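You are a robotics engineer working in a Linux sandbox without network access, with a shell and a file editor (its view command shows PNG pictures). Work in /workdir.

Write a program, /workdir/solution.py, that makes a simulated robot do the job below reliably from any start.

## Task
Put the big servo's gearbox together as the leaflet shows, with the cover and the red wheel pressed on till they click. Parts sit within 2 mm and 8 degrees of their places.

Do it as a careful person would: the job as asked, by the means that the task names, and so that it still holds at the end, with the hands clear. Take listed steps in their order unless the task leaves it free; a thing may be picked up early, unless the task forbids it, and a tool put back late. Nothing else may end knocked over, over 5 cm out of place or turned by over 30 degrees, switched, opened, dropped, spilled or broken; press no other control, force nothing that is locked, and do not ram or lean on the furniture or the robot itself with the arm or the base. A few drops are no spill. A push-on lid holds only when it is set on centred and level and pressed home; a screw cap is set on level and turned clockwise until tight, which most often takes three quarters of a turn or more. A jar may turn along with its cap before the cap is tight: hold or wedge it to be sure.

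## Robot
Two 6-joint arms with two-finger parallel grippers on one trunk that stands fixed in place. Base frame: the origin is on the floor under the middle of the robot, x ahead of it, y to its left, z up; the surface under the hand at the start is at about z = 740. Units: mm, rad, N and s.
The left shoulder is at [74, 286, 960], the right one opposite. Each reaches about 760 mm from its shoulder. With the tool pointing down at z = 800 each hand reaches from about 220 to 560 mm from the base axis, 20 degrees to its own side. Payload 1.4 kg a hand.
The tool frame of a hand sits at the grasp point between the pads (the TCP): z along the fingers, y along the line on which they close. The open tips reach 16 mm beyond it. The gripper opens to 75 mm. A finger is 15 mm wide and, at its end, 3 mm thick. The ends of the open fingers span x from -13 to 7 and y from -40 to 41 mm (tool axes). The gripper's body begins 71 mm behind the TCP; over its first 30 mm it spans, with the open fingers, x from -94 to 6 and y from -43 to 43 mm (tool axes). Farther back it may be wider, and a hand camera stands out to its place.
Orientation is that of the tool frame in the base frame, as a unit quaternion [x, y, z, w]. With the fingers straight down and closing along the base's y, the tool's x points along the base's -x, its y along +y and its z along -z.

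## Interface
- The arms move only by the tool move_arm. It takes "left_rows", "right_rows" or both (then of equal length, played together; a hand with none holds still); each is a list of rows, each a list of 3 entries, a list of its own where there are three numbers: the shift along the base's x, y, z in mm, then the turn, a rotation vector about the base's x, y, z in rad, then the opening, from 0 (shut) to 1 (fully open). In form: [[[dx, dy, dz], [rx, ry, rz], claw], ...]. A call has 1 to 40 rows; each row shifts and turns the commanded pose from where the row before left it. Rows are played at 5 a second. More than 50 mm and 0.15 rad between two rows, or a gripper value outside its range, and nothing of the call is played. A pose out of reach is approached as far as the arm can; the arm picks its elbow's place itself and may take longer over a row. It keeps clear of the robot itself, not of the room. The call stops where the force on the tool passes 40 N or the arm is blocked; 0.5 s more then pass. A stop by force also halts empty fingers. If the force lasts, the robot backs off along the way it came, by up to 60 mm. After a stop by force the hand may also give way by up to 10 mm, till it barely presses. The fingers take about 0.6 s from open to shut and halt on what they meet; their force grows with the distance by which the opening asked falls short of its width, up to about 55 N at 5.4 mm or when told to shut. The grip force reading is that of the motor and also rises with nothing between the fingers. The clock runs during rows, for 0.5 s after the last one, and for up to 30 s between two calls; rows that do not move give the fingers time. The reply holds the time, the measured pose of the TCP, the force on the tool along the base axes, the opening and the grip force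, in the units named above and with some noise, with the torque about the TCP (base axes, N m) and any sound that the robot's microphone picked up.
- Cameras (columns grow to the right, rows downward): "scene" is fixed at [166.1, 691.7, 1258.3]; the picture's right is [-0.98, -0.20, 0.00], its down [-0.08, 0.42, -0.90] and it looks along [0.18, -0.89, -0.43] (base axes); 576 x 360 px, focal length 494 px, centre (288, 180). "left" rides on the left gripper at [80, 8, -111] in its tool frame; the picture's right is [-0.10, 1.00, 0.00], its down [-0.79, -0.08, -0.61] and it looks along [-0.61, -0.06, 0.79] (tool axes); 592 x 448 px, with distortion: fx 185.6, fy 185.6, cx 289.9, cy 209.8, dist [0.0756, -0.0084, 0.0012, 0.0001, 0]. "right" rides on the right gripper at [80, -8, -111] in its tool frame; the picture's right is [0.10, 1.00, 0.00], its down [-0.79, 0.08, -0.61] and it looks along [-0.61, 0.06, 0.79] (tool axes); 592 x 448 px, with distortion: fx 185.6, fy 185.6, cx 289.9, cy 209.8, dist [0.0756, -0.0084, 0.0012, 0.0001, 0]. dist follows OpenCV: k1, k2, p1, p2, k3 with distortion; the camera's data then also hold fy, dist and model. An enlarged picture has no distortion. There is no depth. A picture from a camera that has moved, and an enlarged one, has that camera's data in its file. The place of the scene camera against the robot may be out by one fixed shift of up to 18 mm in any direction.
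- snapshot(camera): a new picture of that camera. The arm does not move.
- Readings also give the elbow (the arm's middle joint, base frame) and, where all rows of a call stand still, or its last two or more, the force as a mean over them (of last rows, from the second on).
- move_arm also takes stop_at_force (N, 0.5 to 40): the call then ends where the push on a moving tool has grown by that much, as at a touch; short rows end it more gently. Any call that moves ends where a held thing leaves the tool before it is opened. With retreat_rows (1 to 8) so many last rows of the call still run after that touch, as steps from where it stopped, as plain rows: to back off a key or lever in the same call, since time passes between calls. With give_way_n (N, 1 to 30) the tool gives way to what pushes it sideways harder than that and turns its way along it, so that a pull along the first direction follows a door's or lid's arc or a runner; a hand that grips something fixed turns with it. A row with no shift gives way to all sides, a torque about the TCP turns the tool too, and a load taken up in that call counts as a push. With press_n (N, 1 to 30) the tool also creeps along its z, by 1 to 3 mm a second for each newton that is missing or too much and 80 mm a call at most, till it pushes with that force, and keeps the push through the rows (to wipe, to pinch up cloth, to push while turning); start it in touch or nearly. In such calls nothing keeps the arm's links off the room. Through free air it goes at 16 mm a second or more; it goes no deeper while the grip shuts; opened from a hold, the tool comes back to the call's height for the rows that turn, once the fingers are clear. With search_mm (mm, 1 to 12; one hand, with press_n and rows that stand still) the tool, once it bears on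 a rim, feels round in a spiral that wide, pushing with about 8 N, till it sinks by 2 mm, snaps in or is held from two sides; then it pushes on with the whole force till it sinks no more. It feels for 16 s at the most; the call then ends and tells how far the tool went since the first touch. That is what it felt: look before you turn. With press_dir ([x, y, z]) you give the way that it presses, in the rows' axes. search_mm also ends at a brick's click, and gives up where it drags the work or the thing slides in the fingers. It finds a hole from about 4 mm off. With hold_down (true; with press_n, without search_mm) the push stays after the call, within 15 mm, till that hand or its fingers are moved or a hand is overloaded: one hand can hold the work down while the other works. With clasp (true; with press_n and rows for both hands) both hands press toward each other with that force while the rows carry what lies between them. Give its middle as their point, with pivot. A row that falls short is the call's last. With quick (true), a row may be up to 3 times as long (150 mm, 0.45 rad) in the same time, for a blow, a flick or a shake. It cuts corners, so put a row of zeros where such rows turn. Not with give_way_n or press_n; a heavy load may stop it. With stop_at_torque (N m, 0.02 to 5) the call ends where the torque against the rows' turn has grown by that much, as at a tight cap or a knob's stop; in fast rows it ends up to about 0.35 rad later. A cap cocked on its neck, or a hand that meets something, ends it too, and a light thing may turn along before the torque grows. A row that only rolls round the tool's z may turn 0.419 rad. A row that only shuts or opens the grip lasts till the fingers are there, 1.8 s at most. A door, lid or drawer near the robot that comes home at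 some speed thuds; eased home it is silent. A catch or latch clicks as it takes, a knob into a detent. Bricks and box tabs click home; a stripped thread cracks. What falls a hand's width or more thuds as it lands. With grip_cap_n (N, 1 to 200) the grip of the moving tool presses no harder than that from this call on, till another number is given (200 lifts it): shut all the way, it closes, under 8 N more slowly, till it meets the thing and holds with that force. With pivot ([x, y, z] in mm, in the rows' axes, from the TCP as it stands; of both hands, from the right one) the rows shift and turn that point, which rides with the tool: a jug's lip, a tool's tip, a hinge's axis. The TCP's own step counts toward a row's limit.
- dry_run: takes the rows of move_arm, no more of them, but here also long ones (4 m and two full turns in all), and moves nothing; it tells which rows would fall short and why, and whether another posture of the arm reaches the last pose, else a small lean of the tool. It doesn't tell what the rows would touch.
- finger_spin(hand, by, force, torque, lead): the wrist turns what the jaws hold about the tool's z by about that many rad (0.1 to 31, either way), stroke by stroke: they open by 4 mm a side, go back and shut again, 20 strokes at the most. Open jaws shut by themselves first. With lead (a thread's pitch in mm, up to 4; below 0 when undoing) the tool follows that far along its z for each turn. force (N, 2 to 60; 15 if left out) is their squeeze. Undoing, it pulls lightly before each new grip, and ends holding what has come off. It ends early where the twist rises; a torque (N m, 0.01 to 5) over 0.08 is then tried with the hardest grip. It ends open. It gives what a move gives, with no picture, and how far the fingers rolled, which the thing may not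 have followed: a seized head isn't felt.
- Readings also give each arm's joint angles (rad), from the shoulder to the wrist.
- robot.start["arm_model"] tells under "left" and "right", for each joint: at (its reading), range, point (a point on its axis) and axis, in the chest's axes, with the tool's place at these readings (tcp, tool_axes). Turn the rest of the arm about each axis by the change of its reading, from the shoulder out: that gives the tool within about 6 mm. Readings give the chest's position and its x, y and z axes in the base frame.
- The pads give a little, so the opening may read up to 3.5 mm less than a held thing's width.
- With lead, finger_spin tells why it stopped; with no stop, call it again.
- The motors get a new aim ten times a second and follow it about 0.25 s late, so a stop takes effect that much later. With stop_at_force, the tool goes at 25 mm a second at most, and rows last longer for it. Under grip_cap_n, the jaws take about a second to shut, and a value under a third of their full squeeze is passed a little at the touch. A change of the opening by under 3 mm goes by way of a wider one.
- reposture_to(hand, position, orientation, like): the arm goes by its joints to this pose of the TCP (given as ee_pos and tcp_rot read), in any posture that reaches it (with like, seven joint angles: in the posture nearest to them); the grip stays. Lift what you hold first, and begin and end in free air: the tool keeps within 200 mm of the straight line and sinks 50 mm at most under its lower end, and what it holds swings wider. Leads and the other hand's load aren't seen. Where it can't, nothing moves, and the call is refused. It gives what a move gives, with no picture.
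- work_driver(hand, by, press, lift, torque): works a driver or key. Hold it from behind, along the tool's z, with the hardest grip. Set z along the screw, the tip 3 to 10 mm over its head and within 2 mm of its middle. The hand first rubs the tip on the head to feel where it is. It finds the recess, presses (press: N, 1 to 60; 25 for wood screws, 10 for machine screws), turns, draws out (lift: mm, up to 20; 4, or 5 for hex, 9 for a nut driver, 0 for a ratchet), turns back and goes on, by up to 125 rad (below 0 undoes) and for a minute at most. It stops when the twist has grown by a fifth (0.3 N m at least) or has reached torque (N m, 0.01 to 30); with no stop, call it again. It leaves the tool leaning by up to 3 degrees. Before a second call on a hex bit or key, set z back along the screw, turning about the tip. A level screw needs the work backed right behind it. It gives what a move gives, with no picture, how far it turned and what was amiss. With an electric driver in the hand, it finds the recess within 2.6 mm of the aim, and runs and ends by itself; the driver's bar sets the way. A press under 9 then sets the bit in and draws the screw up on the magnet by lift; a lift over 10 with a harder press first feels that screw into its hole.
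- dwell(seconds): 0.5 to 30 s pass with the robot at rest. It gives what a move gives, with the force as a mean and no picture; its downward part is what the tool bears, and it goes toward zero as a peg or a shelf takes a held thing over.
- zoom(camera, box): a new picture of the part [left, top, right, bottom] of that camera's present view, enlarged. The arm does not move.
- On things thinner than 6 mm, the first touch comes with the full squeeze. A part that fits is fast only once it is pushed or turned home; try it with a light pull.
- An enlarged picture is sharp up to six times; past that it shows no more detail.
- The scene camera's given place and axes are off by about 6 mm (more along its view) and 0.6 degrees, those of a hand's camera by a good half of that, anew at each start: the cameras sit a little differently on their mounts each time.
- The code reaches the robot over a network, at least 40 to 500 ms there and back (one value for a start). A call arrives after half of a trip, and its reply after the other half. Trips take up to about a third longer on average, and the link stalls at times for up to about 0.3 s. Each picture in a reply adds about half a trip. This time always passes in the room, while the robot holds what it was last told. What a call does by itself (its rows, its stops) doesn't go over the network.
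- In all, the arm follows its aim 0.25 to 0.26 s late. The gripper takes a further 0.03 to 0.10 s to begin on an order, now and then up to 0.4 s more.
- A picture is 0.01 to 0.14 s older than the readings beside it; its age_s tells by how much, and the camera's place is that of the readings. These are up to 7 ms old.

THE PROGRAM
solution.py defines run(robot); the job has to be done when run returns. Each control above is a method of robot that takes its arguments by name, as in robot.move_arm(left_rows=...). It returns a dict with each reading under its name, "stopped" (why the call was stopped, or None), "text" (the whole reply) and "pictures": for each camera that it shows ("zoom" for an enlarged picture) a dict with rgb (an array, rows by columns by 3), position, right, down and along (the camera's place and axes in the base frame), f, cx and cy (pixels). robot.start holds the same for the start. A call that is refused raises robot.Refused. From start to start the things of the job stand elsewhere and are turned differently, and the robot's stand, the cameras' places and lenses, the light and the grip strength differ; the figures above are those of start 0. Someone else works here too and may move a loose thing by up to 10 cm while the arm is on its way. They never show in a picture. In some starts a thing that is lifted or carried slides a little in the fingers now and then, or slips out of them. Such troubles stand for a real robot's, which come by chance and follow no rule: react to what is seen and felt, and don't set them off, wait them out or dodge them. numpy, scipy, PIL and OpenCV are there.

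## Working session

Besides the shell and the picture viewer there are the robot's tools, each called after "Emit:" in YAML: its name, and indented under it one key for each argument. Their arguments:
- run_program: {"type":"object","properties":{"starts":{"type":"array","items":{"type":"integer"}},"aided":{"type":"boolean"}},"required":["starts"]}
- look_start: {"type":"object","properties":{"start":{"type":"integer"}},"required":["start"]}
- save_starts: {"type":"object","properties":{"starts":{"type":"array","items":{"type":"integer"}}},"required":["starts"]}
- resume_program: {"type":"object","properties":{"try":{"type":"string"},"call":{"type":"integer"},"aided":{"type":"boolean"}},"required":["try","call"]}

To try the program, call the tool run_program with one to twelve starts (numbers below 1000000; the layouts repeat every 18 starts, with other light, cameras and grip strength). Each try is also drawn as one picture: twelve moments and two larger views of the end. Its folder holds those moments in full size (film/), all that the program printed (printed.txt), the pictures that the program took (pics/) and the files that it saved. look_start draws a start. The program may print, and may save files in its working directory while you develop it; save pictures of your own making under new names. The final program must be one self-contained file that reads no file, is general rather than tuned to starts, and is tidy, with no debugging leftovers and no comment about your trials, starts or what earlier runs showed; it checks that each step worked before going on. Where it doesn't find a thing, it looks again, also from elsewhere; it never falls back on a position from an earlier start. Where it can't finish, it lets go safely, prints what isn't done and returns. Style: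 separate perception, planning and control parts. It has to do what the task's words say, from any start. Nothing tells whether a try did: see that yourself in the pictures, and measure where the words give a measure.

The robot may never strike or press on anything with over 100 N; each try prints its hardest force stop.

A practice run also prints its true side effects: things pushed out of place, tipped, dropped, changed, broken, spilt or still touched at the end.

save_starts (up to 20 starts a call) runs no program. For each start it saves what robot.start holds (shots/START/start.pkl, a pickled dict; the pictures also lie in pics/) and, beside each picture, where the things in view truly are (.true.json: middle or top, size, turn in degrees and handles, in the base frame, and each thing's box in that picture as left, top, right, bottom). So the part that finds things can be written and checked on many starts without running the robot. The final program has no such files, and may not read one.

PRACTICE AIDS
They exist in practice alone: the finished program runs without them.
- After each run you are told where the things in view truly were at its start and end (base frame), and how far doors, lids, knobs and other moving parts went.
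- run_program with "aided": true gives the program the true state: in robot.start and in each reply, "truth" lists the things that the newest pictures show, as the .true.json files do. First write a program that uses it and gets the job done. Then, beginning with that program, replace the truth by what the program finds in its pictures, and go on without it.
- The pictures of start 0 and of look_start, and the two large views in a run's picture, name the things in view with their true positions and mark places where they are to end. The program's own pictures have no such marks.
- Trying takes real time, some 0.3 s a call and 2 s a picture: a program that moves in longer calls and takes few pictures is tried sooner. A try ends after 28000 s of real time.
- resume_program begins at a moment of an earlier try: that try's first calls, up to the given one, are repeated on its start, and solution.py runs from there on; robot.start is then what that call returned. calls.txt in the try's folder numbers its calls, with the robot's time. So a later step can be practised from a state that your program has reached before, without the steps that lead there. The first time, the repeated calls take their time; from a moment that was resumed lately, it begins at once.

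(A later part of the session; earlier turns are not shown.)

```bash
cd /workdir; cat src/f_arm.py src/d_kinematics.py
```

```text
# ======================================================================================
# Control: one arm with its gripper
# ======================================================================================

FULL_OPENING = 75.0
DOWN = np.diag([-1.0, 1.0, -1.0])
WAIST, SHOULDER, ELBOW, WRIST_PITCH, WRIST_YAW, WRIST_ROLL = range(6)


def hand_pose(position, yaw, pitch=0.0):
    """Fingers down, with the wrist on the side that yaw points to. pitch swings the tips toward the camera."""
    return pose(position, rot_matrix([0, 0, yaw]) @ rot_matrix([0, pitch, 0]) @ DOWN)


def hand_yaw(tool):
    return yaw_of(tool @ pose(rotation=DOWN))


class Stuck(Trouble):
    """A thing does not go where it should."""


class Unreachable(Trouble):
    """No posture of the arm gets the hand there."""


class Arm:
    """Moves an arm in the calibrated frame.

    Each joint is a spring between its aim and its angle, held by friction. trail has, for either
    direction, how far the aim is ahead of a sliding joint; it is learnt as the arm moves.
    """

    STIFFNESS = 1000.0 * np.array([80, 80, 80, 10, 10, 10])
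    FRICTION = np.array([0.005, 0.029, 0.018, 0.013, 0.012, 0.017])
    SAG = np.array([0, 0.003, 0.005, 0, 0, 0])
    STICTION = 0.010
    STRAIGHTEST = 0.48
    GUARDED = np.vstack([box("hand", *sides).along_edges(12) for sides in (
        ((-20, 11), (-50, 50), (-71, FINGERTIP)), ((-94, 11), (-70, 70), (-140, -71)), ((55, 105), (-30, 30), (-135, -100)))])

    def __init__(self, robot, side, calibration):
        self.robot, self.side, self.calibration = robot, side, calibration
        self.chain, self.sign = calibration.chains[side], 1 if side == "left" else -1
        self.aim, self.aim_unsure = self.chain.home.copy(), False
        self.trail = np.array([-self.FRICTION, self.FRICTION]) - self.SAG
        self.kick = np.full((2, 6), 0.004)
        self.opening = FULL_OPENING
        self.heard = ""
        self.note(robot.start)
        self.rest = self.joints

    def note(self, reply):
        rough = np.array(reply[self.side + "_joint angles"])[JOINTS]
        self.joints = self.chain.blend(tool_reading(reply, self.side), rough)
        self.width = reply[self.side + "_grip_width"]
        self.force = np.array(reply.get(self.side + "_mean force", reply[self.side + "_wrist_force"]), float)
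        self.heard += str(reply.get("heard", ""))
        self.reply = reply

    @property
    def tool(self):
        return self.calibration.tool(self.side, self.joints)

    @property
    def camera(self):
        return self.calibration.camera(self.side, self.joints)

    @property
    def snapped(self):
        """Whether a catch has been heard to take, and not to let go since."""
        return max(self.heard.rfind("snap"), self.heard.rfind("click")) > self.heard.rfind("pop")

    @property
    def loaded(self):
        return self.opening == 0 and self.width > 2

    def heading(self, point):
        """The direction from the shoulder to a point."""
        return np.arctan2(point[1] - self.chain.points[0, 1], point[0] - self.chain.points[0, 0])

    def jacobian(self, point):
        return self.chain.jacobian(self.joints + self.calibration.zeros(self.side), point)[1]

    def lead(self, direction):
        """How far the aim has to be ahead of joints that slide in the given direction (-1 to 1 each)."""
        return self.trail.mean(0) + np.asarray(direction) * (self.trail[1] - self.trail[0]) / 2

    def platform_room(self, joints):
        """How far the hand is from where the robot keeps it off its own platform, with the aim led downward or not."""
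        aims = joints, joints + self.lead(np.eye(6)[SHOULDER]) + self.STICTION * np.eye(6)[SHOULDER]
        return min(PLATFORM.distance(apply(self.chain.forward(aim), self.GUARDED)) for aim in aims)

    def joints_for(self, target):
        """The joint readings at which the tool is at target, or None."""
        zeros = self.calibration.zeros(self.side)
        joints = self.chain.solve(target, self.natural(target) + zeros)
        if joints is None or self.chain.margin(joints - zeros) < 0.04 or (joints - zeros)[ELBOW] < self.STRAIGHTEST:
            return None
        return joints - zeros

    def natural(self, target):
        """Elbow-up joint angles that face target, with the wrist turned to its yaw."""
        reach = target[:3, 3] - self.chain.points[0]
        home = self.chain.tool[:3, 3] - self.chain.points[0]
        swing = wrap(np.arctan2(reach[1], reach[0]) - np.arctan2(home[1], home[0]))
        roll = yaw_of(target) - yaw_of(self.chain.tool) - swing
        joints = np.array([self.chain.home[0] + swing * np.sign(self.chain.axes[0, 2]), 0.7, 1.4, 1.0, np.pi / 2, 0])
        joints[5] = wrap(self.chain.home[5] + roll * np.sign(self.chain.axes[5, 2]))
        return joints

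    def goal_for(self, target):
        goal = self.joints_for(target)
        if goal is None:
            raise Unreachable(f"the {self.side} arm cannot reach {target[:3, 3].round()}")
        return goal

    def within_reach(self, target):
        """The target, with the fingers leaning away from the shoulder as far as it takes to reach it."""
        across = unit(np.cross(target[:3, 3] - self.chain.points[0], [0, 0, 1]))
        for lean in np.arange(0, 0.9, 0.05):
            leaning = pose(target[:3, 3], rot_matrix(across * lean) @ target[:3, :3])
            joints = self.joints_for(leaning)
            if joints is not None and self.chain.margin(joints) > 0.1:
                return leaning
        return target

    def play(self, path, opening=None, **options):
        """Commands the joint angles of path, one row each, or more where a row would be too long."""
        self.opening = self.opening if opening is None else float(np.clip(opening, 0, FULL_OPENING))
        aims = [self.aim]
        for aim in np.clip(path, self.chain.range[:, 0] + 0.002, self.chain.range[:, 1] - 0.002):
            step = offset(self.chain.forward(aims[-1]), self.chain.forward(aim))
            count = int(max(np.linalg.norm(step[:3]) / 46, np.linalg.norm(step[3:]) / 0.14)) + 1
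            aims += list(np.linspace(aims[-1], aim, count + 1)[1:])
        for first in range(0, len(aims) - 1, 40):
            poses = [self.chain.forward(aim) for aim in aims[first:first + 41]]
            rows = [[(b[:3, 3] - a[:3, 3]).tolist(), rot_vector(b[:3, :3] @ a[:3, :3].T).tolist(), self.opening / FULL_OPENING]
                    for a, b in zip(poses, poses[1:])]
            self.note(self.robot.move_arm(**{self.side + "_rows": rows}, **options))
            self.aim = aims[first + len(rows)]
            if self.reply["stopped"] or "out of reach" in self.reply["text"]:
                self.aim, self.rest, self.aim_unsure = self.joints + self.lead(0), self.joints, True
                break
        return self.reply

    def reset_aim(self):
        """After a stop, gives the arm a known aim again. The hand has to be in free air."""
        aim = self.joints + self.lead(0)
        goal = self.chain.forward(aim)
        try:
            self.note(self.robot.reposture_to(hand=self.side, position=goal[:3, 3].tolist(), like=np.insert(aim, 2, 0).tolist(),
                                              orientation=Rotation.from_matrix(goal[:3, :3]).as_quat().tolist()))
            self.aim, self.rest = aim, self.joints
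        except self.robot.Refused as refusal:
            print(refusal)
        self.aim_unsure = False

    def line(self, start, goal, step):
        """Joint angles that take the tool along a straight line, easing in and out."""
        a, b = self.chain.forward(start), self.chain.forward(goal)
        shift, sweep = b[:3, 3] - a[:3, 3], np.abs(goal - start)
        count = int(max(np.linalg.norm(shift) / step, sweep[WAIST] / 0.12, np.linalg.norm(offset(a, b)[3:]) / 0.125)) + 3
        speeds = np.minimum(np.minimum(np.arange(count) + 1, np.arange(count, 0, -1)), 3.0)
        path = []
        for share in np.cumsum(speeds) / speeds.sum():
            near = start + share * (goal - start)
            joints = self.chain.solve(pose(a[:3, 3] + share * shift, self.chain.forward(near)[:3, :3]), near)
            path.append(near if joints is None or self.chain.margin(joints) < 0.02 else joints)
        return path

    def go(self, *targets, opening=None, step=40.0, free=True):
        """Takes the tool through the targets in straight lines, with the aim led ahead by the friction."""
        path, start = [], self.joints
        for target in targets:
            line = self.line(start, self.goal_for(target), step)
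            travel = line[-1] - ([start] + line)[len(line) // 2 - 1]
            lead = self.lead(np.sign(travel) * (np.abs(travel) > 0.003))
            path += [joints + lead for joints in [start] + line]
            start = line[-1]
        self.play(path + path[-1:], opening)
        self.settle()
        if free and not self.aim_unsure and np.abs(travel[:WRIST_PITCH]).max() < 0.15:
            self._learn(np.sign(travel) * (np.abs(travel) > 0.01))

    def settle(self):
        """Waits until the joints have come to rest."""
        for _ in range(6):
            before = self.joints
            self.note(self.robot.dwell(seconds=0.5))
            if np.abs(self.joints - before).max() < 0.004:
                break
        self.rest = self.joints

    def _learn(self, direction):
        """Puts the surplus lead of joints that have slid freely down to their friction."""
        surplus = (self.aim - self.joints - self.lead(direction)) * (direction != 0)
        self.trail += np.clip(surplus, -0.015, 0.015) * (0.18 + 0.07 * np.array([-direction, direction]))

    def grip(self, opening, rows=5, **options):
        """Moves the fingers while the joints rest in the middle of their friction."""
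        return self.play([self.rest + self.lead(0)] * rows, opening, **options)

    def squeeze(self):
        self.grip(0, 6, grip_cap_n=200)

    def release(self, opening):
        """Eases the grip off by degrees before it opens, so that no strained finger flicks what it held."""
        for cap in (25, 12, 5):
            self.play([self.aim] * 2, grip_cap_n=cap)
        self.grip(opening)

    def turns_for(self, point, shift, yaw=0.0):
        """The turns of shoulder and wrist that shift a point of the hand and turn it about the vertical."""
        used = [SHOULDER, WRIST_PITCH, WRIST_YAW, WRIST_ROLL]
        turns = np.zeros(6)
        turns[used] = np.linalg.solve(self.jacobian(point)[np.ix_([0, 1, 2, 5], used)], np.r_[shift, yaw])
        return turns

    def creep(self, turns):
        """Turns joints by less than they would jump when they break loose, with a short pulse whose height is learnt."""
        way, wanted = np.sign(turns), np.minimum(np.abs(turns), 0.008)
        which, before = ((way > 0).astype(int), np.arange(6)), self.joints
        self.play([self.rest + self.lead(way) + way * (self.kick[which] + 2.5 * wanted), self.rest + self.lead(0)])
        self.rest = np.where(way, self.joints, self.rest)
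        self.kick[which] += np.clip(1.2 * (wanted - (self.joints - before) * way), -0.006, 0.005) * np.abs(way)
        self.kick = np.clip(self.kick, -0.012, 0.03)

    def miss(self, held, goal):
        """The turns that take a frame in the hand to the position and yaw of goal, and the mm that each of them makes."""
        place = self.tool @ held
        turns = self.turns_for(place[:3, 3], (goal - place)[:3, 3], wrap(yaw_of(goal) - yaw_of(place)))
        lever = np.linalg.norm(self.jacobian(place[:3, 3])[:3], axis=0)
        lever[WRIST_ROLL] = 30
        return turns, np.abs(turns * lever)

    def steer(self, held, goal, tolerance):
        """Nudges each joint until its share of the miss is within its tolerance."""
        for _ in range(10):
            if self.aim_unsure:
                raise Stuck(f"the {self.side} arm has been stopped on its way")
            turns, miss = self.miss(held, goal)
            if (miss < tolerance).all():
                break
            self.creep(turns * (miss > 0.8 * tolerance))

    def ease(self, turns):
        """Slides joints by a little. If the hand is blocked, it pushes with a few newtons at most."""
        aim = np.where(turns, self.joints, self.rest) + self.lead(np.sign(turns)) + turns
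        self.play([(self.aim + aim) / 2, aim])
        self.rest = np.where(turns, self.joints, self.rest)

    def lower(self, point, depth):
        """Eases a point of the hand straight down, by depth or a little more."""
        turns = self.turns_for(point, [0, 0, -depth]) * np.isin(range(6), [SHOULDER, WRIST_PITCH])
        self.ease(turns + self.STICTION * np.eye(6)[SHOULDER])

    def touch_down(self, point, depth):
        """Lowers a point of the hand in small steps until it comes to rest on something, by depth at most."""
        for _ in range(int(depth / 4)):
            before = self.tool[2, 3]
            self.lower(point, 4.5)
            if before - self.tool[2, 3] < 1:
                break

    def push(self, point, force, rows=3):
        """Presses a point of the hand down with force. Each joint is wound up by its share, so the hand stays put."""
        wind_up = self.jacobian(point)[:3].T @ [0, 0, -force] / self.STIFFNESS
        aim = self.rest + wind_up + self.lead(np.eye(6)[SHOULDER])
        return self.play(list(np.linspace(self.aim, aim, rows + 1)[1:]) + [aim] * 2)

    def press(self, point, forces):
        """Pushes harder and harder until a catch is heard to take."""
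        for force in forces:
            if self.snapped or self.aim_unsure:
                break
            self.push(point, force, 2)
        self.push(point, 3, 2)

    def wiggle(self, point, force, shove, angles):
        """Shoves a point of the hand to and fro along each of the angles while it bears down with force."""
        wind_up = self.jacobian(point)[:3].T / self.STIFFNESS[:, None]
        middle = self.rest + wind_up @ [0, 0, -force] + self.lead(np.eye(6)[SHOULDER])
        path = [middle]
        for angle in angles:
            swing = wind_up @ [shove * np.cos(angle), shove * np.sin(angle), 0]
            path += [middle + share * swing for share in (0.6, 1, 1, 0, -0.6, -1, -1, 0)]
        return self.play(path + [middle])


# ======================================================================================
# Perception: where the hands and their cameras truly are
# ======================================================================================

SIDES = ("left", "right")
JOINTS = [0, 1, 3, 4, 5, 6]


class Chain:
    """The six joints of one arm."""

    def __init__(self, start, side):
        model = start["arm_model"][side]
        chest = pose(start["chest position"], Rotation.from_matrix(np.array(start["chest axes"], float).T).as_matrix())
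        self.home = np.array(model["at"])[JOINTS]
        self.range = np.array(model["range"])[JOINTS]
        self.points = apply(chest, np.array(model["point"])[JOINTS])
        self.axes = unit(np.array(model["axis"])[JOINTS] @ chest[:3, :3].T)
        self.tool = chest @ pose(model["tcp"], Rotation.from_matrix(np.array(model["tool_axes"]).T).as_matrix())

    def links(self, joints):
        """The tool's pose, and a point on each joint's axis with that axis."""
        frame, points, axes = np.eye(4), [], []
        for point, axis, turn in zip(self.points, self.axes, joints - self.home):
            points.append(apply(frame, point))
            axes.append(frame[:3, :3] @ axis)
            rotation = rot_matrix(axis * turn)
            frame = frame @ pose(point - rotation @ point, rotation)
        return frame @ self.tool, np.array(points), np.array(axes)

    def forward(self, joints):
        return self.links(joints)[0]

    def jacobian(self, joints, point=None):
        """The tool's pose, and the shift of a point on it with its turn, in base axes, per rad of each joint."""
        tool, points, axes = self.links(joints)
        point = tool[:3, 3] if point is None else point
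        return tool, np.vstack([np.cross(axes, point - points).T, axes.T])

    def solve(self, target, joints):
        """The joint angles for a tool pose, found from the given ones, or None if it is out of reach."""
        joints = np.array(joints, float)
        scale = np.array([1, 1, 1, 200, 200, 200])
        for _ in range(30):
            tool, jacobian = self.jacobian(joints)
            miss = np.r_[target[:3, 3] - tool[:3, 3], rot_vector(target[:3, :3] @ tool[:3, :3].T)] * scale
            if np.abs(miss).max() < 0.01:
                return joints
            jacobian *= scale[:, None]
            step = np.linalg.solve(jacobian.T @ jacobian + np.eye(6), jacobian.T @ miss)
            joints += step * min(1, 0.4 / np.abs(step).max())
        return None

    def blend(self, reading, joints):
        """The joint angles that agree best with a reading of the tool's pose and the coarser one of the joints."""
        tool, jacobian = self.jacobian(joints)
        trust = 1 / np.array([0.1] * 3 + [0.001] * 3)
        miss = np.r_[reading[:3, 3] - tool[:3, 3], rot_vector(reading[:3, :3] @ tool[:3, :3].T)] * trust
        jacobian *= trust[:, None]
        return joints + np.linalg.solve(jacobian.T @ jacobian + np.eye(6) / 0.001 ** 2, jacobian.T @ miss)

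    def margin(self, joints):
        """How far the joints are from their nearest stop."""
        return min((joints - self.range[:, 0]).min(), (self.range[:, 1] - joints).min())


def tool_reading(reply, side):
    return pose(reply[side + "_ee_pos"], Rotation.from_quat(reply[side + "_tcp_rot"]).as_matrix())


class Calibration:
    """Estimates each joint's zero error, each camera's mount and the servo's place from all sightings."""

    SPREAD = np.r_[[0.05] * 6, [3.0] * 3, [0.007] * 3]
    ARM_NOISE = np.diag(np.square([0.7, 0.7, 0.7, 0.004, 0.004, 0.004]))
    FINGER_NOISE = np.diag(np.square([0.2, 0.2, 0.2, 0.003, 0.003, 0.003]))

    def __init__(self, start):
        self.chains = {side: Chain(start, side) for side in SIDES}
        self.given_mounts = {side: inverse(tool_reading(start, side)) @ Picture(start["pictures"][side]).camera for side in SIDES}
        self.errors = {side: np.zeros(12) for side in SIDES}
        self.servo = None
        self.sightings = []

    def zeros(self, side):
        return self.errors[side][:6]

    def mount(self, side):
        return nudged(self.given_mounts[side], self.errors[side][6:])

    def tool(self, side, joints):
        return self.chains[side].forward(joints + self.zeros(side))

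    def camera(self, side, joints):
        return self.tool(side, joints) @ self.mount(side)

    def add(self, side, joints, fit, of_servo):
        """Takes in a sighting of the servo or of the hand's own fingers."""
        noise = np.linalg.inv(fit.weight + np.diag([1e-2] * 3 + [1e2] * 3)) + (self.ARM_NOISE if of_servo else self.FINGER_NOISE)
        self.sightings.append((side, joints, fit.place, np.linalg.inv(noise), of_servo))
        if of_servo and self.servo is None:
            seen = self.camera(side, joints) @ fit.place
            self.servo = upright([seen[0, 3], seen[1, 3], BENCH], yaw_of(seen))
        for _ in range(3):
            self._improve()

    def _improve(self):
        values = np.r_[self.errors["left"], self.errors["right"], 0, 0, 0 if self.servo is None else self.servo[2, 3] - BENCH, 0]
        normal = np.diag(1 / np.square(np.r_[self.SPREAD, self.SPREAD, 100, 100, 1.0, 1]))
        pull = -normal @ values
        for side, joints, place, weight, of_servo in self.sightings:
            first = 12 * SIDES.index(side)
            jacobian = np.zeros((6, 28))
            turn = place[:3, :3].T
            jacobian[:3, first + 6:first + 12] = turn @ np.c_[np.eye(3), np.cross(np.eye(3), place[:3, 3]).T]
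            jacobian[3:, first + 9:first + 12] = turn
            if of_servo:
                seen = self.camera(side, joints) @ place
                arm = self.chains[side].jacobian(joints + self.zeros(side), seen[:3, 3])[1]
                jacobian[:, first:first + 6] = np.vstack([seen[:3, :3].T @ arm[:3], seen[:3, :3].T @ arm[3:]])
                jacobian[[0, 1, 2, 5], [24, 25, 26, 27]] = -1
                miss = offset(seen, self.servo)
            else:
                miss = offset(self.mount(side) @ place, np.eye(4))
            weight = weight / (1 + miss @ weight @ miss / 40)
            normal += jacobian.T @ weight @ jacobian
            pull += jacobian.T @ weight @ miss
        step = np.linalg.solve(normal, pull)
        self.errors = {"left": self.errors["left"] + step[:12], "right": self.errors["right"] + step[12:24]}
        if self.servo is not None:
            self.servo = nudged(self.servo, np.r_[step[24:27], 0, 0, step[27]])
```

```bash
cd /workdir; cat src/a_geometry.py src/b_tracker.py; cat tools/debug.py
```

```text
import itertools

import cv2
import numpy as np
from scipy.spatial import ConvexHull
from scipy.spatial.transform import Rotation


# ======================================================================================
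# Geometry: poses are 4 x 4 matrices, lengths are mm, angles are rad
# ======================================================================================

def rot_matrix(vector):
    return cv2.Rodrigues(np.asarray(vector, float).reshape(3, 1))[0]


def rot_vector(matrix):
    return Rotation.from_matrix(matrix).as_rotvec()


def pose(position=(0, 0, 0), rotation=None):
    result = np.eye(4)
    result[:3, 3] = position
    if rotation is not None:
        result[:3, :3] = rotation
    return result


def upright(position, yaw=0.0):
    return pose(position, rot_matrix([0, 0, yaw]))


def inverse(t):
    return pose(-t[:3, :3].T @ t[:3, 3], t[:3, :3].T)


def apply(t, points):
    return np.asarray(points, float) @ t[:3, :3].T + t[:3, 3]


def nudged(t, step):
    """The pose shifted by step[:3] and turned by step[3:], both in its own axes."""
    return t @ pose(step[:3], rot_matrix(step[3:]))


def offset(a, b):
    """The step that nudges pose a into pose b."""
    d = inverse(a) @ b
    return np.r_[d[:3, 3], rot_vector(d[:3, :3])]


def yaw_of(t):
    return np.arctan2(t[1, 0], t[0, 0])


def tilt_of(t):
    return np.arccos(np.clip(t[2, 2], -1, 1))


def fallen(t):
    return tilt_of(t) > 1


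def levelled(t):
    """The pose without its tilt, if that is slight."""
    return upright(t[:3, 3], yaw_of(t)) if tilt_of(t) < 0.12 else t


def wrap(angle, period=2 * np.pi):
    return (angle + period / 2) % period - period / 2


def unit(v):
    return v / np.maximum(np.linalg.norm(v, axis=-1, keepdims=True), 1e-9)


class Solid:
    """A convex body of one material, with the planes and edges of its hull."""

    def __init__(self, material, points):
        self.material = material
        self.points = np.asarray(points, float)
        hull = ConvexHull(self.points)
        self.planes = np.unique(hull.equations.round(6), axis=0)
        ends, faces = [], []
        for i, (triangle, neighbours) in enumerate(zip(hull.simplices, hull.neighbors)):
            for k, j in enumerate(neighbours):
                if j > i and hull.equations[i, :3] @ hull.equations[j, :3] < 0.99999:
                    ends.append(np.delete(triangle, k))
                    faces.append(hull.equations[[i, j]])
        self.ends = np.array(ends)
        self.faces = np.array(faces)

    def outline(self, eye, spacing):
        """Points on the silhouette seen from eye, and the outward direction at each."""
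        facing = self.faces[:, :, :3] @ eye + self.faces[:, :, 3] > 0
        rim = facing[:, 0] != facing[:, 1]
        a, b = self.points[self.ends[rim, 0]], self.points[self.ends[rim, 1]]
        outward = unit(np.cross(b - a, a - eye))
        outward *= np.sign(np.sum(outward * self.faces[rim, :, :3].sum(1), 1))[:, None]
        length = np.linalg.norm(b - a, axis=1)
        end = np.cumsum(length)
        along = np.arange(spacing / 2, end[-1] if len(end) else 0, spacing)
        k = np.searchsorted(end, along)
        share = (end[k] - along) / length[k]
        return b[k] + (a[k] - b[k]) * share[:, None], outward[k]

    def along_edges(self, count):
        """So many points on each edge."""
        return np.linspace(self.points[self.ends[:, 0]], self.points[self.ends[:, 1]], count).reshape(-1, 3)

    def distance(self, points):
        """How far the nearest of the points is from the body, at least."""
        return (points @ self.planes[:, :3].T + self.planes[:, 3]).max(1).min()

    def hit(self, eye, rays):
        """How far along each ray from eye the body is entered (inf where it is missed)."""
        rate = rays @ self.planes[:, :3].T
        gap = self.planes[:, :3] @ eye + self.planes[:, 3]
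        reach = -gap / np.where(np.abs(rate) < 1e-12, 1e-12, rate)
        enter = np.where(rate < 0, reach, 0).max(1)
        leave = np.where(rate >= 0, reach, np.inf).min(1)
        return np.where(enter < leave, enter, np.inf)


class Cog(Solid):
    """A toothed disc. Its outline is the edge of its top face, tooth by tooth.

    With plain sides, which look like the top, it is the lower edge on the near side instead.
    """

    def __init__(self, material, teeth, root, tip, bottom, top, foot=0.62, crown=0.34, plain_sides=False):
        super().__init__(material, ring([(tip - 0.2, bottom), (tip - 0.2, top)], 24))
        angle = (np.arange(teeth)[:, None] + np.array([-foot, -crown, crown, foot]) / 2).ravel() * 2 * np.pi / teeth
        radius = np.tile([root, tip, tip, root], teeth)
        self.rim = np.c_[radius * np.cos(angle), radius * np.sin(angle), np.full(len(angle), top)]
        self.drop = top - bottom if plain_sides else 0.0
        self.blurred = lathe(material, [((root + tip) / 2, z) for z in (top - self.drop - 0.1, top)], sides=32)

    def outline(self, eye, spacing):
        following = np.roll(self.rim, -1, 0)
        points, outward = (self.rim + following) / 2, unit(np.cross(following - self.rim, [0, 0, 1]))
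        if not self.drop:
            return points, outward
        nearness = np.sum(unit(points[:, :2]) * unit((eye - points)[:, :2]), 1)
        points[nearness > 0, 2] -= self.drop
        keep = (np.abs(nearness) > 0.6) | (np.arange(len(points)) % 4 == 1)
        return points[keep], outward[keep]


def ring(profile, sides, x=0.0, y=0.0):
    angle = np.arange(sides) * 2 * np.pi / sides
    grow = 2 / (1 + np.cos(np.pi / sides))
    return [(x + grow * r * np.cos(a), y + grow * r * np.sin(a), z) for r, z in profile for a in angle]


def box(material, xs, ys, zs):
    return Solid(material, [(x, y, z) for x in xs for y in ys for z in zs])


def block(material, half_x, half_y, bottom, top, chamfer, x=0.0, rounded=False):
    """An upright box with chamfered or rounded top and side edges."""
    ways = unit(np.array([(1, 0, 0), (0, 1, 0), (0, 0, 1)] + rounded * [(1, 1, 0), (1, 0, 1), (0, 1, 1)], float))
    upper = np.array([half_x, half_y, top]) + chamfer * (ways - 1)
    corner = list(upper) + [(a, b, bottom) for a, b, _ in upper[ways[:, 2] == 0]]
    return Solid(material, [(x + sx * a, sy * b, z) for a, b, z in corner for sx in (1, -1) for sy in (1, -1)])


def lathe(material, profile, x=0.0, y=0.0, sides=20):
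    """An upright round body from (radius, height) pairs."""
    return Solid(material, ring(profile, sides, x, y))


# ======================================================================================
# Perception: fitting the outline of a model to an enlarged picture
# ======================================================================================

CHANNELS = {"light": (1 / 3, 1 / 3, 1 / 3), "blue": (-1, 0, 1), "brass": (0.6, 0.4, -1), "red": (1, -0.5, -0.5)}
LIGHTER = {("screw", "plate"), ("ring", "cover"), ("nylon", "bench"), ("nylon", "plate"), ("nylon", "case")}
DARKER = {("plate", "bench"), ("cover", "bench"), ("cover", "deck"), ("cover", "nylon"), ("finger", "bench"),
          ("pin", "deck"), ("hole", "ring"), ("bore", "nylon")}
CHANNEL_NAMES = list(CHANNELS)


def contrast(inside, outside):
    """The channel and the sign of the step between two materials, or None if it is unreliable."""
    if outside == "finger":
        return None
    if (inside, outside) == ("hole", "red"):
        return CHANNEL_NAMES.index("red"), -1
    for colour in ("blue", "red", "brass"):
        if (inside == colour) != (outside == colour):
            return CHANNEL_NAMES.index(colour), 1 if inside == colour else -1
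    if (inside, outside) in LIGHTER:
        return 0, 1
    return (0, -1) if (inside, outside) in DARKER else None


class Picture:
    """A picture with its lens. camera is the pose that the robot reports for it."""

    def __init__(self, data):
        self.rgb = np.asarray(data["rgb"], np.float32)
        self.size = np.array(self.rgb.shape[1::-1])
        self.focal = float(data["f"])
        self.centre = np.array([data["cx"], data["cy"]]) - 0.5
        self.distortion = np.array(data.get("dist", np.zeros(5)), float)
        axes = np.array([data["right"], data["down"], data["along"]]).T
        self.camera = pose(data["position"], Rotation.from_matrix(axes).as_matrix())
        self._planes = {}

    def project(self, points):
        """The pixels of points that are given in the camera's axes."""
        flat = points[..., :2] / np.maximum(points[..., 2:], 1e-3)
        if self.distortion.any():
            r2 = np.minimum(np.sum(flat ** 2, -1, keepdims=True), 5.0)
            flat = flat * (1 + self.distortion[0] * r2 + self.distortion[1] * r2 ** 2)
        return flat * self.focal + self.centre

    def plane(self, channel, blur=0.8):
        if (channel, blur) not in self._planes:
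            mixed = self.rgb @ np.array(CHANNELS[CHANNEL_NAMES[channel]], np.float32)
            self._planes[channel, blur] = cv2.GaussianBlur(mixed, (0, 0), blur)
        return self._planes[channel, blur]

    def slope(self, channel, blur, border):
        """The direction of the channel's gradient, fading where it is weak, with a border of zeros."""
        if (channel, blur, border) not in self._planes:
            plane = self.plane(channel, blur)
            slope = np.array([cv2.Sobel(plane, -1, 1, 0), cv2.Sobel(plane, -1, 0, 1)]) / 8
            slope /= np.sqrt(np.sum(slope ** 2, 0) + (7 / blur) ** 2)
            self._planes[channel, blur, border] = np.pad(slope, ((0, 0), (border, border), (border, border)))
        return self._planes[channel, blur, border]

    def sample(self, channel, pixels, blur=0.8):
        pixels = np.asarray(pixels, np.float32)
        return cv2.remap(self.plane(channel, blur), pixels[..., 0], pixels[..., 1], cv2.INTER_CUBIC,
                         borderMode=cv2.BORDER_REPLICATE)


class Edges:
    """The outline points of a model that a picture should show, with the contrast due at each."""

    def __init__(self, picture, solids, place, others=(), spacing=1.5):
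        self.picture = picture
        eye = inverse(place)[:3, 3]
        outlines = [solid.outline(eye, spacing) for solid in solids]
        points, outward = (np.vstack(part) for part in zip(*outlines))
        owner = np.repeat(np.arange(len(solids)), [len(p) for p, _ in outlines])
        bodies = [(solid, place) for solid in solids] + list(others)
        materials = [solid.material for solid, _ in bodies] + ["bench"]
        shifts = np.array([-0.1, -0.6, 0.1, 0.6, 1.6])
        rays = apply(place, (points + shifts[:, None, None] * outward).reshape(-1, 3))
        depth = [solid.hit(inverse(t)[:3, 3], rays @ t[:3, :3]) for solid, t in bodies]
        depth = np.array(depth + [np.full(len(rays), 1e6)]).reshape(len(materials), len(shifts), -1)
        toothed = np.array([isinstance(solid, Cog) for solid in solids])[owner]
        depth[owner[toothed], :, toothed] = np.array([0.999, 0.999, np.inf, np.inf, np.inf])
        first = depth.argmin(0)
        near_finger = (np.array(materials)[first] == "finger") & (np.array(materials)[owner] != "finger")
        rule = np.zeros((len(points), 2), int)
        for k in np.flatnonzero((first[0] == owner) & ~near_finger.any(0)):
            inside, deeper, outside, farther = (materials[i] for i in first[:4, k])
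            if toothed[k]:
                rule[k] = (0, 1) if first[1, k] == owner[k] and inside == "nylon" else (0, 0)
                rule[k] = (CHANNEL_NAMES.index("brass"), 1) if first[1, k] == owner[k] and inside == "brass" else rule[k]
            elif inside == deeper and contrast(inside, outside) == contrast(inside, farther):
                rule[k] = contrast(inside, outside) or (0, 0)
        pixels = picture.project(apply(place, points))
        keep = (rule[:, 1] != 0) & (pixels > 4).all(1) & (pixels < picture.size - 5).all(1)
        self.points, self.outward, self.owner, self.toothed = points[keep], outward[keep], owner[keep], toothed[keep]
        self.channel, self.sign = rule[keep].T
        self.faint = np.array(materials)[self.owner] == "hole"

    def __len__(self):
        return len(self.points)

    def share(self, found):
        """How much of the outline is found. Small holes vanish in a shadow, so a fit without them counts nearly as much."""
        return max(found.mean(), 0.76 * found[~self.faint].sum() / max((~self.faint).sum(), 12))

    def seen(self, place):
        """The pixels of the points and the outward normals there."""
        pixels = self.picture.project(apply(place, self.points))
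        return pixels, unit(self.picture.project(apply(place, self.points + 0.01 * self.outward)) - pixels)

    def search(self, place, reach, blur=0.8):
        """The strongest fitting step across each point: its pixel, the normal and its strength."""
        pixels, normals = self.seen(place)
        steps = np.arange(-reach - 1, reach + 1.01, 0.5)
        line = pixels[:, None] + normals[:, None] * steps[:, None]
        profile = np.zeros(line.shape[:2], np.float32)
        for channel in np.unique(self.channel):
            profile[self.channel == channel] = self.picture.sample(channel, line[self.channel == channel], blur)
        slope, steps = (profile[:, :-2] - profile[:, 2:]) * self.sign[:, None], steps[1:-1]
        row = np.arange(len(self))
        k = (slope * (1 - 0.4 * (steps / reach) ** 2))[:, 1:-1].argmax(1) + 1
        for _ in range(2):
            k = np.clip(k + (slope[row, k + 1] > slope[row, k]) - (slope[row, k - 1] > slope[row, k]), 1, len(steps) - 2)
        before, peak, after = slope[row, k - 1], slope[row, k], slope[row, k + 1]
        at = steps[k] + 0.5 * np.clip(0.5 * (before - after) / np.minimum(before - 2 * peak + after, -1e-6), -1, 1)
        return pixels + normals * at[:, None], normals, np.where((peak >= before) & (peak >= after), peak, 0)

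    def jacobian(self, place, normals):
        """How far each point moves along its normal for a nudge of the model."""
        q = apply(place, self.points)
        pull = np.c_[normals, -np.sum(normals * q[:, :2], 1) / q[:, 2]] * self.picture.focal / q[:, 2:]
        pull = pull @ place[:3, :3]
        return np.c_[pull, np.cross(self.points, pull)]

    def best_shift(self, place, reach, blur):
        """The model moved across the view to where its outline fits best, and the score there."""
        if len(self) < 12:
            return place, -1.0
        pixels, normals = self.seen(place)
        pixels = np.clip(pixels, 0, self.picture.size - 1)
        span = 2 * reach + 1
        score = np.zeros((span, span), np.float32)
        for channel in np.unique(self.channel):
            slope = self.picture.slope(channel, blur, reach)
            mine = self.channel == channel
            for (u, v), (a, b) in zip(pixels[mine].round().astype(int), normals[mine] * self.sign[mine, None]):
                score -= a * slope[0, v:v + span, u:u + span] + b * slope[1, v:v + span, u:u + span]
        v, u = np.unravel_index(score.argmax(), score.shape)
        scale = apply(place, self.points)[:, 2].mean() / self.picture.focal
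        return pose([(u - reach) * scale, (v - reach) * scale, 0]) @ place, score.max() / len(self)


class Fit:
    """A model's pose in the camera's axes, the share of its outline found there and its weight matrix."""

    def __init__(self, place, share=0.0, weight=None, count=0):
        self.place, self.share, self.count = place, share, count
        self.weight = np.zeros((6, 6)) if weight is None else weight


def refine(picture, solids, place, others, spread, reaches, anchor=None, blur=0.8, spacing=1.5):
    """Moves a model onto the nearest edges, held to the anchor pose by the given standard deviations."""
    anchor = place if anchor is None else anchor
    prior = np.diag(1 / np.square(spread))
    fit = Fit(place)
    for reach in reaches:
        edges = Edges(picture, solids, place, others, spacing)
        if len(edges) < 12:
            return Fit(place)
        target, normals, strength = edges.search(place, reach, blur)
        found = strength > 1.6 / blur
        for round_ in range(4):
            miss = np.sum((target - picture.project(apply(place, edges.points))) * normals, 1)
            jacobian = edges.jacobian(place, normals)
            scale = max(reach / (2 + 1.5 * round_), 0.6)
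            weighted = jacobian.T * found / (1 + (miss / scale) ** 2) ** 2 / (2 * scale) ** 2
            step = np.linalg.solve(weighted @ jacobian + prior, weighted @ miss + prior @ offset(place, anchor))
            place = nudged(place, step)
        fit = Fit(place, edges.share(found & (np.abs(miss) < 1.2)), weighted @ jacobian, len(edges))
    return fit


def match(picture, model, guesses, others, spread, slack, enough=0.85):
    """The best fit of a model near any of the guessed poses, which may be off by slack mm across the view."""
    scale = picture.focal / guesses[0][2, 3]
    reach = int(min(slack * scale + 2, 200))
    blur = max(model.grain * scale, 0.8)
    near = [int(np.ceil(share * blur + 1)) for share in (2.5, 1.8, 1.0)] + [2]
    far = [3 * near[0], 2 * near[0]] + near

    def shifted(place):
        return Edges(picture, model.solids, place, others, model.spacing).best_shift(place, reach, blur)

    def starts():
        first = shifted(guesses[0])
        if first[1] > 0.45:
            yield first[0], near
        trials = [shifted(nudged(guess, [0, 0, 0, 0, 0, turn])) for guess in guesses for turn in model.turns]
        trials.sort(key=lambda trial: -trial[1])
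        yield from [(trials[0][0], near), (trials[0][0], far)] + [(place, near) for place, _ in trials[1:4]]

    best = Fit(guesses[0])
    for place, reaches in starts():
        fit = refine(picture, model.solids, place, others, spread, reaches, spacing=model.spacing)
        best = fit if fit.share > best.share else best
        if best.share > enough:
            break
    return best


# ---- development only ----
import pickle, time as _time
np.set_printoptions(precision=2, suppress=True, linewidth=200)
_LOG = []
_print = print
_TR = open('trace.txt', 'w')
def print(*a):
    _print(*a, file=_TR, flush=True)
    if not str(a[0]).lstrip().startswith('#') or 'pop' in str(a) or 'stopped' in str(a) or 'thud' in str(a) or globals().get('LOUD'): _print(*a)
_match = match
_N = [0]
VERBOSE = 0
def match(picture, model, guesses, others, spread, slack, enough=0.85):
    t = _time.process_time()
    fit = _match(picture, model, guesses, others, spread, slack, enough)
    _LOG.append(dict(kind='match', call=getattr(picture, 'call', 0), model=model.name, guesses=guesses, others=[(s.material, s.points, p) for s, p in others], spread=spread, slack=slack,
                     place=fit.place, share=fit.share, count=fit.count, weight=fit.weight))
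    if VERBOSE: print(f"   fit#{getattr(picture, 'call', 0)} {model.name} share {fit.share:.2f} n {fit.count} moved", offset(guesses[0], fit.place) * [1, 1, 1, 57.3, 57.3, 57.3], f"{_time.process_time() - t:.1f}s")
    return fit
_pinit = Picture.__init__
def _pinit2(self, data):
    _pinit(self, data); self.call = _N[0]
Picture.__init__ = _pinit2
class Spy:
    def __init__(self, robot, first=0):
        self.robot = robot; self.start = robot.start; self.Refused = robot.Refused; _N[0] = first; self.truth = {}
        _LOG.append(dict(kind='start', call=first, reply={k: v for k, v in robot.start.items() if k != 'pictures'}))
        for t in robot.start.get('truth', []): self.truth[t['name']] = t
    def __getattr__(self, name):
        def call(**kw):
            r = getattr(self.robot, name)(**kw); _N[0] += 1
            for t in r.get('truth', []) or []: self.truth[t['name']] = t
            _LOG.append(dict(kind=name, call=_N[0], kw=kw, reply={k: v for k, v in r.items() if k != 'pictures'}))
            if 'out of reach' in r['text']: print(f"   #{_N[0]} stopped short:", [l for l in r['text'].splitlines() if 'out of reach' in l][0][-90:])
            if r.get('stopped'): print(f"   #{_N[0]} stopped:", r['stopped'])
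            for line in r['text'].splitlines():
                if any(w in line.lower() for w in ('sound', 'heard', 'click', 'thud')): print(f"   #{_N[0]} text:", line)
            return r
        return call
def flush():
    pickle.dump(_LOG, open('log.pkl', 'wb'))
def dg(a, b):
    return offset(a, b) * [1, 1, 1, 57.3, 57.3, 57.3]
import io as _io, base64 as _b64, zlib as _zlib
class _P(pickle.Pickler):
    def persistent_id(self, o):
        if isinstance(o, Spy): return ('robot', '')
        if isinstance(o, (type, Model)) or type(o).__name__ in ('Part', 'function'):
            for k, v in globals().items():
                if v is o and k[0] != '_' and getattr(o, '__module__', __name__) == __name__: return ('global', k)
        if isinstance(o, Part): return ('part', PARTS.index(o))
        if isinstance(o, type) and o.__name__ == 'Refused': return ('refused', '')
        if isinstance(o, np.ndarray) and o.size > 200000: return ('none', '')
def checkpoint(obj):
    with open(f'state_{_N[0]}.pkl', 'wb') as f: _P(f).dump((_N[0], obj))
def restore(robot):
    class U(pickle.Unpickler):
        def persistent_load(self, p): return PARTS[p[1]] if p[0] == 'part' else robot if p[0] == 'robot' else robot.Refused if p[0] == 'refused' else None if p[0] == 'none' else globals()[p[1]]
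    n, obj = U(_io.BytesIO(_zlib.decompress(_b64.b64decode(_STATE)))).load(); _N[0] = n
    return obj

def _trace(cls, name, after):
    inner = getattr(cls, name)
    def outer(self, *a, **k):
        r = inner(self, *a, **k); after(self, r, *a, **k); return r
    setattr(cls, name, outer)
_ACT = []
for _m in ('go', 'creep', 'ease', 'wiggle', 'push', 'grip'):
    _trace(Arm, _m, lambda s, r, *a, _m=_m, **k: _ACT.append(_m + (f"{a[1]:.0f}={s.force[2]:.0f}" if _m == 'push' else '')))
def _looked(w, r=None, *a, **k):
    x = [p.x for p in PARTS if p.model is w.model][0]; rel = w.relative; sh = [f"{e['share']:.2f}" for e in _LOG[-4:] if e['kind'] == 'match' and e['call'] == _N[0]]
    print(f"#{_N[0]} {w.model.name[:5]} {','.join(_ACT):12s}", *(['rel', rel[:3, 3] - [x, 0, 0], 'tilt', np.degrees(rel[2, :2]).round(1), f'yaw {np.degrees(yaw_of(rel)):.1f}'] if r is not None else []), f'F {w.arm.force[2]:.0f} held', dg(pose(rotation=DOWN), w.in_hand)[:3], np.degrees(w.in_hand[:2, 2]).round(1), f'w {w.arm.width}', *sh); _ACT.clear()
_trace(Watch, 'look', _looked); _trace(Watch, 'look_at_part', _looked)

def _shares(): return ' '.join(f"{e['share']:.2f}" for e in _LOG[-8:] if e['kind'] == 'match' and e['call'] == _N[0])
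def _planned(p, m, part, place, *a):
    if m.arm: print(f"#{_N[0]} PLAN {part.name} at {place[:2,3].round()} yaw {np.degrees(yaw_of(place)):.0f} tilt {np.degrees(tilt_of(place)):.0f}: {m.arm.side} grip {m.grip.width} cost {m.cost:.1f} pitch {m.pitch} yaw {np.degrees(m.yaw):.0f}->{np.degrees(m.final_yaw):.0f}", '' if m.spot is None else f'RELAY {m.spot[:2,3]} {np.degrees(yaw_of(m.spot)):.0f}'); _ACT.clear()
_trace(Planner, 'plan', _planned)
def _at(j, r, arm, part, slack):
    print(f"#{_N[0]}  at {r[:3,3].round(1)} in tool {(inverse(arm.tool)@r)[:3,3].round(1)} {_shares()}"); _ACT.clear()
_trace(Job, 'look_at', _at)
_trace(Job, 'calibrate', lambda j, r, arm: print(f"#{_N[0]} calibrated {arm.side}", (j.calibration.errors[arm.side] * ([1e3] * 6 + [1] * 3 + [1e3] * 3)).round(), j.calibration.servo[:3, 3].round(), f"{np.degrees(yaw_of(j.calibration.servo)):.0f} n {len(j.calibration.sightings)}"))
def _seated(j, r, arm, part):
    m = [e for e in _LOG[-6:] if e['kind'] == 'match']; print(f"#{_N[0]} SEATED {part.name} {r} t {arm.reply['time']:.0f}", dg(m[-2]['place'] @ part.seat, m[-1]['place']).round(1), _shares())
_trace(Job, 'seated', _seated)
_attempt = Job.attempt
def _attempt2(self, part):
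    checkpoint(self); return _attempt(self, part)
Job.attempt = _attempt2
_run = run
def run(robot):
    robot = Spy(robot)
    try:
        if '_STATE' not in globals(): return _run(robot)
        job = restore(robot)
        for part in PARTS[len(job.fitted):]:
            if not any(job.attempt(part) for _ in range(job.ATTEMPTS)): break
            job.fitted.append(part); job.assembly = assembled(job.fitted)
        job.finish()
    finally: flush()
```

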